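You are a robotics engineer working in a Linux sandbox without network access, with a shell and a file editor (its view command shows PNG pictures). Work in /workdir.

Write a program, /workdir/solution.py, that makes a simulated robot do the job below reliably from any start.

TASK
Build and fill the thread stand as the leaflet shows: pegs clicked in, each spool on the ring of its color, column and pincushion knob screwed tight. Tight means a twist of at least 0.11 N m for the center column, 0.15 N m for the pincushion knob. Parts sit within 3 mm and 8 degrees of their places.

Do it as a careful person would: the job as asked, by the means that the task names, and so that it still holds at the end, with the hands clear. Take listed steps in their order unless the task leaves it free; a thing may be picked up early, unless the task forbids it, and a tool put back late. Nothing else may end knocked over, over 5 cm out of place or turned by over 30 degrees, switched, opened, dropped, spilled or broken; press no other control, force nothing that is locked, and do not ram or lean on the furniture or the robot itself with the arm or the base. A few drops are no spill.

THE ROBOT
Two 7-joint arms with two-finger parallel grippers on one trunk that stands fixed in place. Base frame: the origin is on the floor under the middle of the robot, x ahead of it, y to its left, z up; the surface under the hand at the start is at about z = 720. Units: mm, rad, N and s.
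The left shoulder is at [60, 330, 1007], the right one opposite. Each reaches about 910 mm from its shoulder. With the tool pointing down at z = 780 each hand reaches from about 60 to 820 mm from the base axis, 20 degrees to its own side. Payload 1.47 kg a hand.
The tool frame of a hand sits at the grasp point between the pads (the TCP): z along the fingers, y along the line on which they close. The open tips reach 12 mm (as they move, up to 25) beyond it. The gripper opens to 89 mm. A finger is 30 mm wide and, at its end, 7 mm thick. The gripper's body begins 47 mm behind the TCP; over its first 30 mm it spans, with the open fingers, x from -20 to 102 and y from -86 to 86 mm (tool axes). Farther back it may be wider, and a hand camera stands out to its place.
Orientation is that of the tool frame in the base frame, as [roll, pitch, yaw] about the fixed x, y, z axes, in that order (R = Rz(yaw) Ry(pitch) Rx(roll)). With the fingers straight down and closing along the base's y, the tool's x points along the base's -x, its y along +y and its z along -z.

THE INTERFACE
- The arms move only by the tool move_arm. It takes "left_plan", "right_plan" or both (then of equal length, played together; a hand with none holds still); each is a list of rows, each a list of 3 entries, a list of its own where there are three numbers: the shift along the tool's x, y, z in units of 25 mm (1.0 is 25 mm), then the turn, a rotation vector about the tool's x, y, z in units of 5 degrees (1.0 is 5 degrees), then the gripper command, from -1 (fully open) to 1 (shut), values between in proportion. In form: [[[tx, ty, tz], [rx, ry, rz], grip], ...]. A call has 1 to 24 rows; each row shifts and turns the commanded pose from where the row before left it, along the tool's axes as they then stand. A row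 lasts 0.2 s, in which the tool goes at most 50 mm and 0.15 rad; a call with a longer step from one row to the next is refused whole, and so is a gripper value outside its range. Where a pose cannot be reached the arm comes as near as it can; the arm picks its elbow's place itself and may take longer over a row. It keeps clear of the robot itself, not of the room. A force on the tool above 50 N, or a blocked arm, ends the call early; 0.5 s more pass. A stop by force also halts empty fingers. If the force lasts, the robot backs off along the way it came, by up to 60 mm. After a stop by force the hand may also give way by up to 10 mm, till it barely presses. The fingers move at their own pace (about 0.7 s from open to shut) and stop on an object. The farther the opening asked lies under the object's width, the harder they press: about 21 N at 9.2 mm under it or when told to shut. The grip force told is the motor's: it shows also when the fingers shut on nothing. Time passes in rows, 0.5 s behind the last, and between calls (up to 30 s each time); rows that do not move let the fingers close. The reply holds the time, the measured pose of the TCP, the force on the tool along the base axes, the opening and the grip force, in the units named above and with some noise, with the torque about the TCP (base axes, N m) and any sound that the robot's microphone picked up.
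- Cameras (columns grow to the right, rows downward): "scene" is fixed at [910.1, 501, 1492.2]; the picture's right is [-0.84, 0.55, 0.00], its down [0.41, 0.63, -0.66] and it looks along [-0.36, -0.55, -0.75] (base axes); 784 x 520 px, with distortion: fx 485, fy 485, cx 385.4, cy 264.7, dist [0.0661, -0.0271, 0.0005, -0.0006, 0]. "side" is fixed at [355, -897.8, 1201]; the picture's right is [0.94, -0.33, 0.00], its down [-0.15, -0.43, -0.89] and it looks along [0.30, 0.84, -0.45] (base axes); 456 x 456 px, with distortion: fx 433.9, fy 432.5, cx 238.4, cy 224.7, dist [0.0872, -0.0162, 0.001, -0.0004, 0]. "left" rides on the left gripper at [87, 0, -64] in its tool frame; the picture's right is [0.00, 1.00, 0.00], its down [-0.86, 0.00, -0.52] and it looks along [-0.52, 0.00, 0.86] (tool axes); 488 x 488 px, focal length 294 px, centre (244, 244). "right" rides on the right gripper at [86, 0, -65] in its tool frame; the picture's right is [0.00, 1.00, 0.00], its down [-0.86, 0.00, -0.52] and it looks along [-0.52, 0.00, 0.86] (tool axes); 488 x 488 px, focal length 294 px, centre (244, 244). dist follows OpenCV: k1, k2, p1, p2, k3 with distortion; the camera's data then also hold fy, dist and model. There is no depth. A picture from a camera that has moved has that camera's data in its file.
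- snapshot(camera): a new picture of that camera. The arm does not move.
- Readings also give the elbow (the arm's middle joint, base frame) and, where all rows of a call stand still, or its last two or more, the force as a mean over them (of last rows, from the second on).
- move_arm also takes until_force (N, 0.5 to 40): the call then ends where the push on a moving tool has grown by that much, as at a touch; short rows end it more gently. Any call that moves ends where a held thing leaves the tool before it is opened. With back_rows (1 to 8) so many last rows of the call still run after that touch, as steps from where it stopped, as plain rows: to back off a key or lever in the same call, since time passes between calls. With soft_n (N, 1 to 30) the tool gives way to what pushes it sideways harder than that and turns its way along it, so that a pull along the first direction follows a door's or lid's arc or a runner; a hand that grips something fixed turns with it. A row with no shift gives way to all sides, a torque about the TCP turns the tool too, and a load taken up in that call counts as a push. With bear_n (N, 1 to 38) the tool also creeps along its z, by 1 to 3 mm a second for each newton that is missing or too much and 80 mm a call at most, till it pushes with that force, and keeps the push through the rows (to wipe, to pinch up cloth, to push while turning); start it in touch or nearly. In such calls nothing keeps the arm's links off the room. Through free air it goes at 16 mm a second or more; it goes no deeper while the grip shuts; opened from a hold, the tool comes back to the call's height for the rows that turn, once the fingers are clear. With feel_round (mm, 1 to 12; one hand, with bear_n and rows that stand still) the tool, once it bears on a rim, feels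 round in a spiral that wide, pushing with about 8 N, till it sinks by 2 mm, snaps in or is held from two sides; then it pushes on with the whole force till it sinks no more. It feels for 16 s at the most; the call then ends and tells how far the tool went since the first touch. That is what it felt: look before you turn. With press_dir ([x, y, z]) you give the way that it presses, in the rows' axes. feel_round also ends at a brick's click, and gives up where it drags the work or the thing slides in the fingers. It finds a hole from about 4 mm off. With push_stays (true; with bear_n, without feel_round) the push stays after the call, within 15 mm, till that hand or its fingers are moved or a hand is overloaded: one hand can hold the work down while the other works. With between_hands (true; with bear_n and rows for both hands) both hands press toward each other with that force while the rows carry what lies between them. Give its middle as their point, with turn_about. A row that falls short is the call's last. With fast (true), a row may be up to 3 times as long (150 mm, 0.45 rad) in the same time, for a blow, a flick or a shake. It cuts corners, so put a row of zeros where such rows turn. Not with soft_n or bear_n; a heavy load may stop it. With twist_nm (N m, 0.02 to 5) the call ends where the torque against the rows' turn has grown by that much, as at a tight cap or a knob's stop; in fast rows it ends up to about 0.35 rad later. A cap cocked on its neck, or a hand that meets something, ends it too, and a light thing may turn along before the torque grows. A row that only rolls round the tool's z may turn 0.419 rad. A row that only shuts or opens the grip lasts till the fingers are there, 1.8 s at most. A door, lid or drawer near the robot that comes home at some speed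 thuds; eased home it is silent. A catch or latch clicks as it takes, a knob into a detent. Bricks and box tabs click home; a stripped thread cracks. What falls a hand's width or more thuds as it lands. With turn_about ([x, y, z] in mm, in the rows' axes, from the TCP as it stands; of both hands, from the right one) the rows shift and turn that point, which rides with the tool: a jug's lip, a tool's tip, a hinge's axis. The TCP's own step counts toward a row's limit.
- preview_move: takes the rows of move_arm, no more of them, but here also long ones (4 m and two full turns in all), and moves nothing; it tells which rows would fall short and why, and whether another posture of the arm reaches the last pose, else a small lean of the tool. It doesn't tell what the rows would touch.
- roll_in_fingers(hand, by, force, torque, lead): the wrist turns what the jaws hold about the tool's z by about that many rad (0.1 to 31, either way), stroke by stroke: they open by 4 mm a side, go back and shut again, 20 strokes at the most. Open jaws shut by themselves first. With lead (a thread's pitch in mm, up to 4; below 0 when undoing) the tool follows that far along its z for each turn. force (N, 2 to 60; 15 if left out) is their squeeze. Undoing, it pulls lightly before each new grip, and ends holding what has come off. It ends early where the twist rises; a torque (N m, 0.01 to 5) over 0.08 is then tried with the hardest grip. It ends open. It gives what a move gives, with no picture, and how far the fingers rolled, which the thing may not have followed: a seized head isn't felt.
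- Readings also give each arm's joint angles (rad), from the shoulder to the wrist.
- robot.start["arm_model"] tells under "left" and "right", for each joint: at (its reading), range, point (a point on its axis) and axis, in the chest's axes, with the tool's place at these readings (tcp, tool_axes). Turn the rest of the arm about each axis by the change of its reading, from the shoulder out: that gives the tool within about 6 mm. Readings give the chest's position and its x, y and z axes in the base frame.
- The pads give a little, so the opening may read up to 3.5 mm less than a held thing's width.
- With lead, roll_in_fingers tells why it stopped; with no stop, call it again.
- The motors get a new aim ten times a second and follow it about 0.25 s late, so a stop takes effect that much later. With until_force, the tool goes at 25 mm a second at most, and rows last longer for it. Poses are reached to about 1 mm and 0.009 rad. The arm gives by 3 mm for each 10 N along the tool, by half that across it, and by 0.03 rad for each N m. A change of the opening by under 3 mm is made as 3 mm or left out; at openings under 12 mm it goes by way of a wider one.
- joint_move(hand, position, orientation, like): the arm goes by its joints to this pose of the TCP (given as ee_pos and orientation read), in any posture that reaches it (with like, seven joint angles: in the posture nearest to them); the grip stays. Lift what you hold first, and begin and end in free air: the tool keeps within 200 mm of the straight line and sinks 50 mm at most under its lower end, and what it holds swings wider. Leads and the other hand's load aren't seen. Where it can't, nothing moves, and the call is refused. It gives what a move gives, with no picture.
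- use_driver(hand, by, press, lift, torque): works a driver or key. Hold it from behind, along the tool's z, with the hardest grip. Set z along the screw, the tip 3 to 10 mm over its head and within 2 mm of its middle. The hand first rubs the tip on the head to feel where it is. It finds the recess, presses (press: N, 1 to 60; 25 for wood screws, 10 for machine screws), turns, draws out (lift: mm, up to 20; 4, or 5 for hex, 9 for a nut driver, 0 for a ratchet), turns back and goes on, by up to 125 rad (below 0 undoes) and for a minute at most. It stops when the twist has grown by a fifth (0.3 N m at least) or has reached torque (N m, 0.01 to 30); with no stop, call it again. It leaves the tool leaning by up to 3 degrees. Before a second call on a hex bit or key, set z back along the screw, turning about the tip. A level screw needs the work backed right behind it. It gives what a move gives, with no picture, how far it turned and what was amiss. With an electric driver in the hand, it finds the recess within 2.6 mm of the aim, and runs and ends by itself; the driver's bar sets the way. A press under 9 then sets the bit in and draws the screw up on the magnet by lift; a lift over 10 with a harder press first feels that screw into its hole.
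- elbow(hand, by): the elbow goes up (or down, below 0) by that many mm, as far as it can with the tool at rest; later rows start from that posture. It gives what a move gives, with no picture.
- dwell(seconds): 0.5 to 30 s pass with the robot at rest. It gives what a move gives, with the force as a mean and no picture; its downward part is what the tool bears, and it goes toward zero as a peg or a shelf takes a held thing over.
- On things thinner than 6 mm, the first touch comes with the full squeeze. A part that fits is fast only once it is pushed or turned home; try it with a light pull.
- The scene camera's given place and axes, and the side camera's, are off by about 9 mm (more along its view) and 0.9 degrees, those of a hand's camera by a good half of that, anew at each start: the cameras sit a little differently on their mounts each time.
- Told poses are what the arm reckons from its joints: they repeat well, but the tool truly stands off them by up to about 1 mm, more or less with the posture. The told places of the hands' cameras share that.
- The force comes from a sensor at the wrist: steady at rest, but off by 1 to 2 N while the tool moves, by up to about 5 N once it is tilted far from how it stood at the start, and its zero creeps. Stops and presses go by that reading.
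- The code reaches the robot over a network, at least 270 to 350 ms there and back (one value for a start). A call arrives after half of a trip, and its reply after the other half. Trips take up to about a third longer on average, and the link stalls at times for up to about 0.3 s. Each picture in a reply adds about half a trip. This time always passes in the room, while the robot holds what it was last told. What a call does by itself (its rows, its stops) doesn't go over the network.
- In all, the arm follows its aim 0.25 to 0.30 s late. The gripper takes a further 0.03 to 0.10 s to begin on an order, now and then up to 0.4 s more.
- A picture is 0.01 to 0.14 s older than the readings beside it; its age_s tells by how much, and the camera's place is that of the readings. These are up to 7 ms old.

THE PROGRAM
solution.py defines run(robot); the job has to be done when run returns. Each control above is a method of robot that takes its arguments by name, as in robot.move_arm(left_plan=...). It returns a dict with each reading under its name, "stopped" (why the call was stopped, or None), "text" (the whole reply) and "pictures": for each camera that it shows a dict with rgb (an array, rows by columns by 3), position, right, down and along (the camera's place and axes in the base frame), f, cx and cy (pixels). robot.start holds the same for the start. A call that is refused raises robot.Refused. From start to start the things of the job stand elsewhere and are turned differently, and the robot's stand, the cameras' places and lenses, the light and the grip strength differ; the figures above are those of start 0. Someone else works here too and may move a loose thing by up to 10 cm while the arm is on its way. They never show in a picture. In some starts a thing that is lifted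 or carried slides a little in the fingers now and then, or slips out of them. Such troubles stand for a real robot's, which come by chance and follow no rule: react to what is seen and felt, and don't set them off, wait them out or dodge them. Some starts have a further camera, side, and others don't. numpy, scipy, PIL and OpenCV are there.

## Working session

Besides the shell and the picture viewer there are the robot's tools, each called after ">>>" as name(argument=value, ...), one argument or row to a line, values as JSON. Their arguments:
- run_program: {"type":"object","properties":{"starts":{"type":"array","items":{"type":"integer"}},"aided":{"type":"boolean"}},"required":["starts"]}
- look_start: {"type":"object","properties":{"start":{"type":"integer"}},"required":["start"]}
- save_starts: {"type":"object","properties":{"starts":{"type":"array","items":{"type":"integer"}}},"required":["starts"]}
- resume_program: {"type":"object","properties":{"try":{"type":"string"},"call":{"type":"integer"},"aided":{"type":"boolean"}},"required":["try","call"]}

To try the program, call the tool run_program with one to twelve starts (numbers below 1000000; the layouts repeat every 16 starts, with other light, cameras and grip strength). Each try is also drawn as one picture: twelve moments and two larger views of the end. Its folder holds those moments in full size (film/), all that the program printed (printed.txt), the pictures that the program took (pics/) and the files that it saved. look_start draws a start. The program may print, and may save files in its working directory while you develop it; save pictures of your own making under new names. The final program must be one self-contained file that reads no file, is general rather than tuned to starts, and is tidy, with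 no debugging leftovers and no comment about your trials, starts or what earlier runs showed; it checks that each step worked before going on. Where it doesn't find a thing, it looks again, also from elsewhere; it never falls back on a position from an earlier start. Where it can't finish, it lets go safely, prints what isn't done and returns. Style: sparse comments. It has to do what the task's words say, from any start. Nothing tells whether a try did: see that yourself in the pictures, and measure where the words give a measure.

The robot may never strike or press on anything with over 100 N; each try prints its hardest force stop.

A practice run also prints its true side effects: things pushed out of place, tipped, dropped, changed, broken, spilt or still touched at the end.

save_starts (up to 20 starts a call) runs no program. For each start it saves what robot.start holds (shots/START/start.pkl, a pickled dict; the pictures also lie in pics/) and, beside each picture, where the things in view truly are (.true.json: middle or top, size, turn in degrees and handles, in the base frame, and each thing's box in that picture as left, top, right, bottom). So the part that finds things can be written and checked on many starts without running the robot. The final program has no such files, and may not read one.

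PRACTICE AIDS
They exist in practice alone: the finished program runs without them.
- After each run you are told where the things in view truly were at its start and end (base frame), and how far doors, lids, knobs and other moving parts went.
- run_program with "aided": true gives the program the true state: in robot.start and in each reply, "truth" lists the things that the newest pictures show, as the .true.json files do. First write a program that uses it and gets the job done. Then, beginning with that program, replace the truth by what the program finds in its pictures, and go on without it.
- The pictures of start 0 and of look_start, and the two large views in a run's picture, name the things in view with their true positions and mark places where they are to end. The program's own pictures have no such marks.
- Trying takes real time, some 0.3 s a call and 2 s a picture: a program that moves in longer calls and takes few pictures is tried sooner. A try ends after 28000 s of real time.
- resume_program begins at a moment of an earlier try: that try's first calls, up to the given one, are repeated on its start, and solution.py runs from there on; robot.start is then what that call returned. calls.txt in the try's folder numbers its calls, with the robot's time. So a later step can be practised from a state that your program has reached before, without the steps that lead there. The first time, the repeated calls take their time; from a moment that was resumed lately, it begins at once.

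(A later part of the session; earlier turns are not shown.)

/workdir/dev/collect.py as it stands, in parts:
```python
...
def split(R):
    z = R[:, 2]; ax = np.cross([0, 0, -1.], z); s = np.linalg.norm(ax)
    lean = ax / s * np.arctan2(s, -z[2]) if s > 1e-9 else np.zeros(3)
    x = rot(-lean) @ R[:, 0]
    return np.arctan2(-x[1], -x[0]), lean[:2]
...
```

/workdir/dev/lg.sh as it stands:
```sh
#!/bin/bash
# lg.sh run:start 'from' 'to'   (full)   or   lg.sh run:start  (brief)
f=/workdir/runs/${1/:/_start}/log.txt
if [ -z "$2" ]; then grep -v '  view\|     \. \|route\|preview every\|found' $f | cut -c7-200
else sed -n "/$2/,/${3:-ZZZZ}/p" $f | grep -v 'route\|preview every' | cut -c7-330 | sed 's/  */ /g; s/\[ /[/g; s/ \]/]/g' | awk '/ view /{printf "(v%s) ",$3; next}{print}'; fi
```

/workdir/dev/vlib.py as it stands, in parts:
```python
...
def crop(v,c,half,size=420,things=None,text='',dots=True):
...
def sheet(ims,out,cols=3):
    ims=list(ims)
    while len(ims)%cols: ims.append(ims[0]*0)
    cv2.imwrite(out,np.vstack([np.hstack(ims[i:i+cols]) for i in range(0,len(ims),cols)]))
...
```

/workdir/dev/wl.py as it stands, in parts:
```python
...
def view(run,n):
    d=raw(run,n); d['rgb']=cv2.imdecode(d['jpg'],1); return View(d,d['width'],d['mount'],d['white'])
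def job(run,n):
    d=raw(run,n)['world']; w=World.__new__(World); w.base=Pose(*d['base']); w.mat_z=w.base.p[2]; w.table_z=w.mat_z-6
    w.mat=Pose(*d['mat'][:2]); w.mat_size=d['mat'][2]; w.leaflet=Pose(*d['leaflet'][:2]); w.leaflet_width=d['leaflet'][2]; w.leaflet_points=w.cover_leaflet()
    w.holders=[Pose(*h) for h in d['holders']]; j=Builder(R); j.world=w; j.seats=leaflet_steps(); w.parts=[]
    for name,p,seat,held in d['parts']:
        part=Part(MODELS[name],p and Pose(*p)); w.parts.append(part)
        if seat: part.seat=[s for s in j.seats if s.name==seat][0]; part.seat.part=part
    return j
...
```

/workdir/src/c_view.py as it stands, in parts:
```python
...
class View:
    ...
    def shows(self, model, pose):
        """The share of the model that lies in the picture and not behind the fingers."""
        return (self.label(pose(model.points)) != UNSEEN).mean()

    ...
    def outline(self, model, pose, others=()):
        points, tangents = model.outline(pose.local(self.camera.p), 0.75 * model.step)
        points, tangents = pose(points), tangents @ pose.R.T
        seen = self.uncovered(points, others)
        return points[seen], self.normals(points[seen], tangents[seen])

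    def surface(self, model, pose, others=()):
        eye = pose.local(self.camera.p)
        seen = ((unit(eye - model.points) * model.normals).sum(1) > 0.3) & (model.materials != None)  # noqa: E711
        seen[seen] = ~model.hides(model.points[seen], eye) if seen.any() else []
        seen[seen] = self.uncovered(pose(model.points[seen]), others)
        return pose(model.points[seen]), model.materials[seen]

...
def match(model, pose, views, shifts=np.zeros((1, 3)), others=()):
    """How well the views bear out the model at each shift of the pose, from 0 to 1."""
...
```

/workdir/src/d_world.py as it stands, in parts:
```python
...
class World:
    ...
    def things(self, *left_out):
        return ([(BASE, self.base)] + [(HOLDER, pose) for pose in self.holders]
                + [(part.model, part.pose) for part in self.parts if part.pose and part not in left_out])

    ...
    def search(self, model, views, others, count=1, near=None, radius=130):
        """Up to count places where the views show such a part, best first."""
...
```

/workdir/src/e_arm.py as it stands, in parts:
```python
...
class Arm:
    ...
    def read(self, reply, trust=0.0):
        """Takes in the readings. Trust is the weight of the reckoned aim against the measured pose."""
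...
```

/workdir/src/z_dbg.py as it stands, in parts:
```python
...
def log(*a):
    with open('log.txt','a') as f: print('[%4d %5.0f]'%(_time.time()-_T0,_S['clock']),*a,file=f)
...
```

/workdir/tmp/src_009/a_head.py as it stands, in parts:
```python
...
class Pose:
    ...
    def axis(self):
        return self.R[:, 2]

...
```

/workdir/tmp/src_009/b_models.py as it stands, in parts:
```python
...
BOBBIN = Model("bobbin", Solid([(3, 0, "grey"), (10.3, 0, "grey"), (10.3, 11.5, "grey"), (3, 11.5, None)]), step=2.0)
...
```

```bash
cd /workdir/dev; cat > t17.py <<'E'
from wl import *
import vlib
j=job('012:40',105); w=j.world; V=[view('012:40',n) for n in (104,105)]
part=[p for p in w.parts if p.pose is None]; print([p.name for p in part])
t=time.time(); hits=w.search(BOBBIN,V,w.things(),4,np.array([611,214,736.])); print(time.time()-t)
ims=[]
for pose,sc in hits:
    print(pose(BOBBIN.middle).round(1),pose.axis.round(2),round(sc,2),[(len(v.surface(BOBBIN,pose,w.things())[0]),len(v.outline(BOBBIN,pose,w.things())[0]),round(v.shows(BOBBIN,pose),2),match(BOBBIN,pose,[v],others=w.things()).round(2)) for v in V])
    ims+=[vlib.crop(v,pose(BOBBIN.middle),30,300,[(BOBBIN,pose)]) for v in V]
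for v in V:
    im=vlib.crop(v,np.array([635,289,736.]),20,300,[]); ims.append(im)
    import copy; u=copy.copy(v); u.rgb=np.uint8([[40,120,80],[220,190,140],[110,70,40],[200,200,200],[0,0,0],[255,130,190],[255,255,0],[255,130,0],[255,0,0],[150,0,200],[0,0,255],[0,255,0],[80,80,80]])[v.labels]; ims.append(vlib.crop(u,np.array([635,289,736.]),20,300,[]))
vlib.sheet(ims,'/workdir/tmp/v.png',4)
E
python3 t17.py
```

```text
['bobbin']
0.7484688758850098
[699.6 135.2 752. ] [ 0.36  0.93 -0.  ] 0.54 [(74, 87, np.float64(0.0), array([0.])), (15, 17, np.float64(1.0), array([0.54]))]
[716.2 139.6 736.4] [0.53 0.74 0.41] 0.42 [(65, 81, np.float64(0.0), array([0.])), (8, 13, np.float64(1.0), array([0.42]))]
[634.6 288.8 735.7] [ 0. -1. -0.] 0.38 [(154, 93, np.float64(1.0), array([0.34])), (145, 92, np.float64(1.0), array([0.39]))]
```

View /workdir/tmp/v.png

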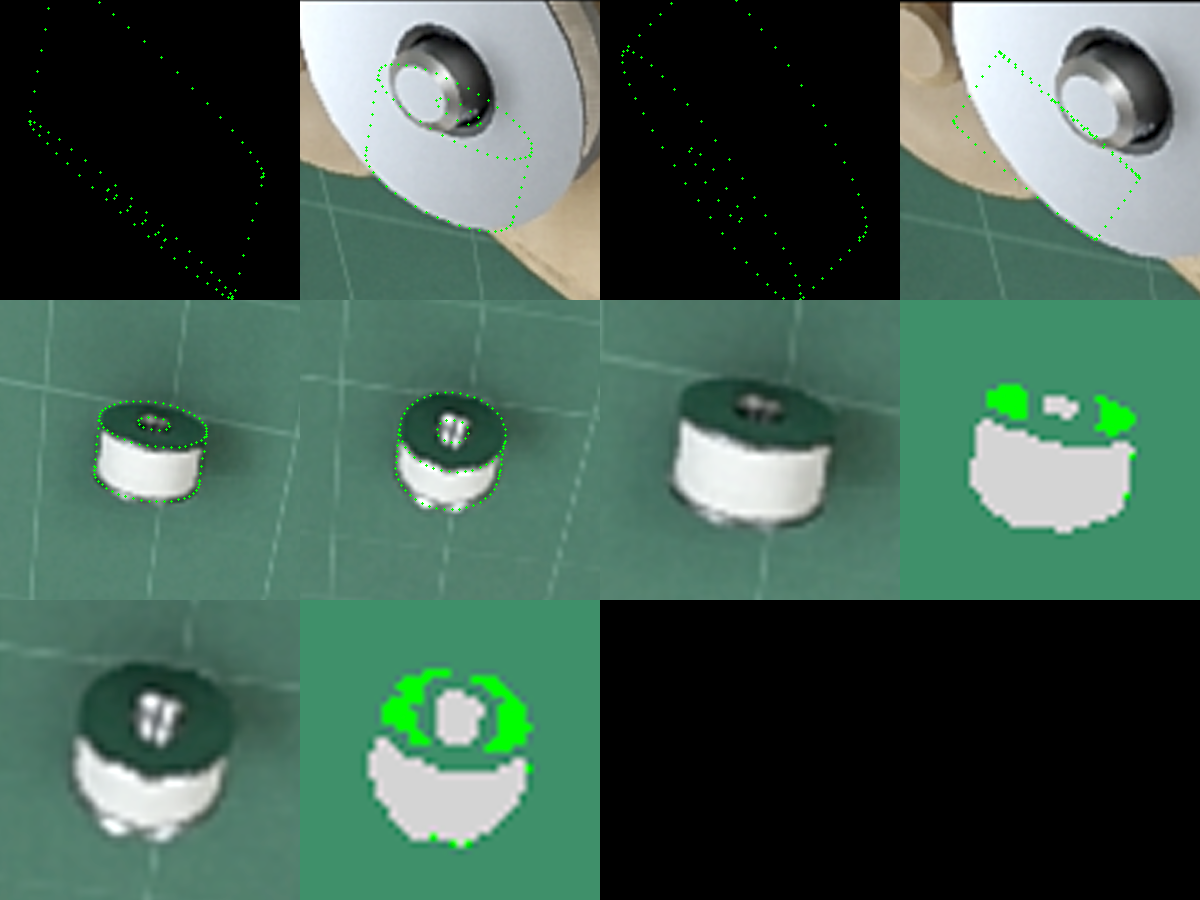

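```bash
cd /workdir; cat > dev/drift.py <<'E'
import sys,re,numpy as np
np.set_printoptions(suppress=True,linewidth=220,precision=1)
for run in sys.argv[1:]:
    t=open('/workdir/runs/%s/log.txt'%run.replace(':','_start')).read()
    for sec in ('center column','pincushion knob'):
        if '===== '+sec not in t: continue
        s=t.split('===== '+sec)[1].split('=====')[0]; arm=re.findall(r'plan \w+ (\w+) final',s)[-1]
        s=s[s.rfind('] at ['):]
        b=np.array([[float(x) for x in m[0].split()[:2]]+[float(m[1])] for m in re.findall(r'carrier base \[(.*?)\] (\S+)',s)])
        ti=np.array([[float(x) for x in m[0].split()[:2]]+[float(m[1])] for m in re.findall(r'carrier tier \[(.*?)\] (\S+)',s)])
        print(run,sec[:3],arm[0],b[0],' '.join('(%.1f %.1f %.1f)'%tuple(d) for d in np.diff(b,axis=0)), '' if not len(ti) else '| tier-base '+' '.join('%.0f'%((a[2]-c[2])%90) for a,c in zip(ti,b)))
    s=t.split('===== bobbin tier')[1].split('===== pin')[0]
    by=float(re.findall(r'carrier base \[.*?\] (\S+)',s)[-1]); print('     tier rel at bobbins',' '.join('%.0f'%((float(x)-by)%90) for x in re.findall(r'carrier tier \[.*?\] (\S+)',s)[::3]))
E
python3 dev/drift.py 012:35 012:36 012:40 012:43 012:45 012:47 012:48 012:50; dev/lg.sh 012:36 '===== center' '===== peg' | awk '/ at \[/{f=1} f' | sed -n '1,32p' | cut -c1-150
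```

```text
012:35 cen r [644.3 -65.1  29.9] (1.5 -0.4 -0.3) (0.9 -0.4 0.0) (1.6 -0.7 0.6) (0.4 0.8 0.4) (0.2 -0.5 -0.1) (0.1 0.2 0.0) 
012:35 pin r [648.7 -66.   29.5] (0.5 0.8 -0.2) (0.5 -0.1 0.0) (0.1 0.1 0.0) (-0.1 0.1 -0.1) (2.9 0.0 0.2) (0.6 0.2 0.0) (2.7 0.9 -0.5) (0.4 0.1 0.2) | tier-base 20 20 20 20 20 20 20 20 20
     tier rel at bobbins 16 16 17 19
012:36 cen r [ 642.9 -114.    30. ] (1.2 1.7 0.1) (1.9 1.0 0.0) (1.4 0.2 0.1) (1.4 0.9 0.4) (0.1 0.3 0.0) (-0.2 -0.4 0.0) 
012:36 pin r [ 648.6 -107.9   31.4] (1.9 1.5 0.0) (1.6 2.8 2.3) (0.2 0.2 -0.1) (0.1 0.2 0.0) (2.1 1.8 1.6) (1.9 1.1 1.1) (-0.4 0.3 0.0) (0.1 -0.3 0.0) | tier-base 17 17 17 17 17 17 17 18 17
     tier rel at bobbins 15 17 17 16
012:40 cen l [644.8  86.1  30. ] (1.2 -0.4 0.0) (-0.1 -0.4 -0.8) (0.2 -1.2 -0.2) (0.0 0.2 0.0) (-0.3 -0.1 0.0) (0.2 0.0 0.0) (0.3 -0.1 -0.1) 
     tier rel at bobbins 15 14 13
012:43 cen r [647.5 -16.1  29.9] (2.1 -0.7 -0.4) (2.1 -0.8 -0.1) (1.3 -0.1 -0.1) (1.8 0.1 0.0) (0.3 0.1 -0.2) (0.5 0.2 0.0) 
012:43 pin r [654.5 -17.8  29.2] (0.1 0.7 -0.3) (0.5 0.9 -0.5) (0.3 0.1 -0.1) (0.2 0.9 -0.4) (1.2 0.4 0.0) (0.3 0.9 -0.5) (0.6 1.9 -1.3) (0.4 2.0 -1.3) | tier-base 14 14 14 14 14 14 14 14 14
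     tier rel at bobbins 15 14 14 12
012:45 cen r [648.3 -66.6  30.4] (1.6 0.0 0.1) (2.4 0.3 0.1) (1.2 -0.6 1.4) (1.3 -0.7 0.2) (0.9 1.0 -0.7) (-0.3 -0.3 -0.4) 
012:45 pin r [654.5 -66.1  30. ] (0.5 1.2 -0.7) (2.0 -0.2 -0.1) (0.4 -0.1 0.0) (0.6 0.6 -0.3) (0.4 1.1 -0.6) (0.3 0.3 -0.2) (0.6 -0.4 0.1) (0.3 0.3 -0.3) | tier-base 12 12 12 12 12 12 12 12 11
     tier rel at bobbins 15 12 10 11
012:47 cen l [643.6  86.9  29.5] (1.3 0.1 -0.4) (1.3 -0.8 0.1) (-0.1 -0.2 -0.1) (0.2 0.0 0.1) (1.4 -0.1 -0.1) (-0.2 -0.9 2.4) (0.4 0.1 -0.1) 
012:47 pin l [647.5  85.9  31.4] (2.3 1.3 -0.4) (0.2 0.2 -0.1) (1.5 0.0 -0.2) (0.5 1.4 -1.2) (0.4 0.3 -0.2) (0.2 0.0 0.0) (1.8 -0.3 0.0) (0.0 -1.0 0.0) | tier-base 16 16 16 16 16 17 16 16 16
     tier rel at bobbins 16 15 16 16
012:48 cen r [ 647.4 -113.6   30.6] (1.3 0.2 -0.1) (2.1 -0.2 -0.4) (1.3 0.6 0.0) (-0.2 1.0 -0.6) (0.3 0.1 0.0) (0.0 0.3 -0.1) 
012:48 pin r [ 651.8 -111.4   29.3] (2.0 0.5 0.0) (0.7 0.0 0.1) (0.3 0.3 -0.2) (0.1 0.8 -0.1) (0.5 0.3 -0.1) (1.5 0.8 0.1) (0.8 0.5 -0.3) (-0.2 0.4 0.0) | tier-base 15 15 14 15 14 15 15 15 15
     tier rel at bobbins 15 15 14 14
012:50 cen r [645.4 -64.9  30.1] (2.1 0.6 -0.1) (1.3 0.4 -0.2) (1.5 1.9 -0.5) (2.6 0.6 0.0) (0.3 0.4 0.1) (0.8 -0.7 -0.4) 
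012:50 pin r [652.  -60.8  29.4] (2.2 1.0 0.1) (0.5 0.3 -0.1) (0.7 2.3 -1.6) (0.0 0.3 -0.1) (1.0 0.2 -0.1) (0.5 0.0 0.0) (0.4 0.3 0.1) (0.3 0.1 0.0) | tier-base 19 19 19 18 19 19 19 19 19
     tier rel at bobbins 15 16 15 16
 184] at [-0.1 -0.3 4.4] 0.7
 186] . r [641.6 -115. 809.5] [-0.87 0.01 0.01] F [0. -0.2 4.3] T 0.0 w 23.2 27.7 q [-0.1 -2.]
 194] . r [642.1 -115.9 808.3] [-4.23 -0.01 -0.01] F [-3.6 -2.6 4.8] T 0.0 w 23.2 27.7 q [-0.7 1.1]
 196] . r [641.7 -116. 808.1] [-5.07 -0.02 0.] F [-2.4 -1.6 4.6] T 0.03 w 23.2 28.1 q [-0.9 1.9]
 198] . r [643. -114.8 809.7] [-5.07 -0.01 -0.] F [0.2 0.1 -2.5] T 0.0 w 23.2 27.8 q [-0.9 1.9]
 199] . r [642.7 -115.1 810.5] [-5.07 -0.01 -0.] F [0.4 0.2 0.1] T -0.01 w 43.5 0.1 q [-0.9 1.9]
 202] . r [642.8 -114.7 810.] [-0.83 -0.01 -0.] F [0.4 0.2 0.1] T -0.01 w 43.5 0.1 q [-0.1 -2.]
(v26)  202] carrier base [642.9 -114. 723.8] 30.0 0.71
 204] . r [642.5 -114.2 807.7] [-0.83 -0.01 0.] F [0.2 -0.2 0.4] T 0.0 w 43.5 0.0 q [-0.1 -2.]
 206] . r [643. -114. 806.9] [-0.83 -0.01 0.] F [0.4 0.4 0.5] T -0.01 w 23.2 28.5 q [-0.1 -2.]
 207] . r [643. -114. 806.9] [-0.83 -0.01 -0.] F [-0.6 -0.1 5.9] T -0.02 w 23.2 28.1 q [-0.1 -2.]
 217] . r [643.4 -115.1 806.] [-4.19 -0. 0.] F [-0.3 -2.3 4.3] T 0.0 w 23.2 27.8 q [-0.7 1.1]
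 221] . r [643.1 -115.2 805.7] [-5.17 0. 0.] F [-4.6 -2.1 5.8] T 0.02 w 23.2 27.8 q [-0.9 2.]
 222] . r [644.1 -114. 806.6] [-5.17 -0. -0.] F [0. 0. -2.6] T 0.0 w 23.2 27.9 q [-0.9 2.]
 223] . r [644.3 -113.8 808.1] [-5.17 0. 0.] F [0.1 0. 0.] T 0.0 w 43.5 0.1 q [-0.9 2.]
 226] . r [644.1 -114. 808.] [-0.84 0. -0.] F [0.3 0. 0.3] T 0.0 w 43.5 0.0 q [-0.1 -2.]
(v27)  226] carrier base [644.1 -112.3 723.8] 30.1 0.68
 229] . r [644.1 -111.7 807.1] [-0.85 0. -0.] F [0.1 -0.1 0.3] T -0.01 w 43.5 0.1 q [-0.1 -2.]
 230] . r [643.8 -112.2 807.2] [-0.85 -0. -0.] F [-1.3 -1.1 0.6] T 0.0 w 23.2 27.7 q [-0.1 -2.]
 231] . r [643.8 -112.2 807.1] [-0.85 -0. -0.] F [-3.9 -1.9 6.3] T 0.0 w 23.2 27.5 q [-0.1 -2.]
 240] . r [645.1 -114.2 806.3] [-4.21 -0. 0.01] F [-5.1 -3.3 5.9] T 0.03 w 23.2 28.2 q [-0.7 1.1]
 243] . r [644.6 -114.2 806.1] [-5.05 0. 0.01] F [-5.9 -1.4 6.2] T 0.02 w 23.2 27.5 q [-0.9 1.9]
 244] . r [645.9 -113.2 807.2] [-5.05 0. 0.01] F [0. -0.2 -2.7] T 0.01 w 23.2 27.7 q [-0.9 1.9]
 245] . r [646.1 -112.9 808.7] [-5.05 0. 0.] F [0.1 -0.1 0.1] T -0.01 w 43.5 0.0 q [-0.9 1.9]
 248] . r [645.4 -112.4 808.8] [-0.84 0. 0.] F [-0.1 0.1 0.2] T -0.01 w 43.5 0.1 q [-0.1 -2.]
(v28)  248] carrier base [646. -111.3 723.8] 30.1 0.7
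 251] . r [646.6 -111.7 806.7] [-0.84 0. 0.] F [0. 0. 0.4] T -0.01 w 43.5 0.0 q [-0.1 -2.]
 252] . r [646.5 -111.8 806.9] [-0.84 0. 0.] F [-0.5 -0.4 0.2] T 0.0 w 23.2 27.8 q [-0.1 -2.]
 253] . r [646.4 -111.8 806.9] [-0.84 0. 0.] F [-1.3 -0.6 5.4] T -0.01 w 23.2 27.7 q [-0.1 -2.]
 261] . r [646.5 -111.8 805.8] [-4.2 -0.01 -0.] F [-4.4 -1.3 5.7] T 0.02 w 23.2 27.8 q [-0.7 1.1]
 263] . r [646.7 -111.9 805.6] [-5.18 -0. 0.] F [-3.6 -1.1 5.6] T 0.01 w 23.2 27.9 q [-0.9 2.]
 265] . r [647.6 -111.4 807.9] [-5.18 -0. 0.] F [0.3 -0.2 0.] T 0.0 w 23.2 27.5 q [-0.9 2.]
```

```bash
cd /workdir; grep -n 'shows(\|floor_map\|rest_poses\|\.ground(' src/*.py | cut -c1-170; cat dev/ed.py; cat dev/x_f.py; cat dev/t2.py | head -40
```

```text
src/c_view.py:120:    def shows(self, model, pose):
src/d_world.py:81:def floor_map(views, material, z, step):
src/d_world.py:120:        cells, share = floor_map(views, "mat", self.mat_z, 2.0)
src/d_world.py:129:        cells, share = floor_map(views, "grey", self.table_z, 2.0)
src/d_world.py:186:        level = self.ground(pose(model.hull), 2).max()
src/d_world.py:187:        return level if self.ground(pose(model.points.mean(0)), -3) > level - 1 else None
src/d_world.py:219:            shifts[:, 2] = self.ground(spot + shifts)
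src/d_world.py:222:            for pose in rest_poses(model) if len(shifts) else ():
src/d_world.py:252:        cells, share = floor_map(views, material, self.mat_z + height, 3.0)
src/d_world.py:284:def rest_poses(model):
src/f_plan.py:79:        return min((fingers[..., 2] - self.world.ground(fingers, 3)).min(), body[..., 2].min() - self.world.mat_z - 8)
src/g_job.py:174:        point = np.r_[spot[:2], self.world.ground(spot) + 10]
src/g_job.py:214:            lying = rest_poses(model)[1:]
def sub(f,*pairs):
    f='/workdir/src/'+f; s=open(f).read()
    for a,b in zip(pairs[::2],pairs[1::2]):
        assert s.count(a)==1,(f,a,s.count(a))
        s=s.replace(a,b)
    open(f,'w').write(s)
def cut(f,a,b,new):
    f='/workdir/src/'+f; s=open(f).read(); assert s.count(a)==1,(a,s.count(a)); i=s.index(a); j=s.index(b,i+1) if b else len(s)
    open(f,'w').write(s[:i]+new+s[j:])
FAULTS={34:[('peg','drop',0.35),('yellow spool','slide',5),('bobbin','drop',0.3),('knob','slide',3)],32:[('peg','slide',5)]}
import sys; sys.path.insert(0,'dev')
from lib import *
def survey(run):
    V=[];B={}
    for h in ('left','right'):
        C=[load(f'{run}/cal_{h}{k}.pkl',False) for k in range(5)]; S=[load(f'{run}/survey_{h}{k}.pkl',False) for k in range(4)]
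        m,B[h]=calibrate(C+S,742)
        for v in S: v.correct(m)
        V+=S
    return World(B['right'],V),V,B
if __name__=='__main__':
  ims=[]
  for s in sys.argv[2:]:
    run=f'runs/005_start{s}'; t=time.time(); w,V,B=survey(run)
    print(s,'base',w.base.p.round(1),B['left'].p.round(1),'mat',(w.mat.p-w.base.p).round(1),w.mat_size.round(),round(np.degrees(w.mat.yaw),1),'leaf',(w.leaflet.p-w.base.p).round(1),round(w.leaflet_width),round(np.degrees(w.leaflet.yaw),1),'t%.1f'%(time.time()-t))
    T=list({(t['name'],tuple(t['centre'])):t for v in V for t in v.truth}.values()); out=''
    for m,n in [(k,1) for k in SPOOLS.values()]+[(KNOB,1),(COLUMN,1),(BOBBIN,4),(TIER,1),(PEG,6)]:
        t=time.time(); F=w.search(m,V,w.things(),n+1); out+=' %s(%.0fs):'%(m.color or m.kind,time.time()-t)
        for i,(p,sc) in enumerate(F):
            c=p(m.middle); tt=[t for t in T if m.kind in t['name'].split()[-1]]; t=min(tt,key=lambda t:np.linalg.norm(c-t['centre'])) if tt else None
            e=np.linalg.norm(c-t['centre']) if t else 99
            out+=' %s%.2f'%('EXTRA'*(i>=n),sc)+('/%.1f'%e if e<30 else '')+('/%d:%d'%(np.degrees(p.tilt),t['tilt'] if e<30 else -1) if p.tilt>.04 or (e<30 and t['tilt']>2) else '')
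            if i<n: w.parts.append(Part(m,p))
            if i>=n or m in (KNOB,COLUMN,TIER) or p.tilt>.04: ims.append(draw(m,p,closest_views(V,c)[0],150,'%s %.2f'%(s,sc)))
        if len(F)<n: out+=' MISSING'
    print(out)
  sheet(ims,sys.argv[1],12)
```

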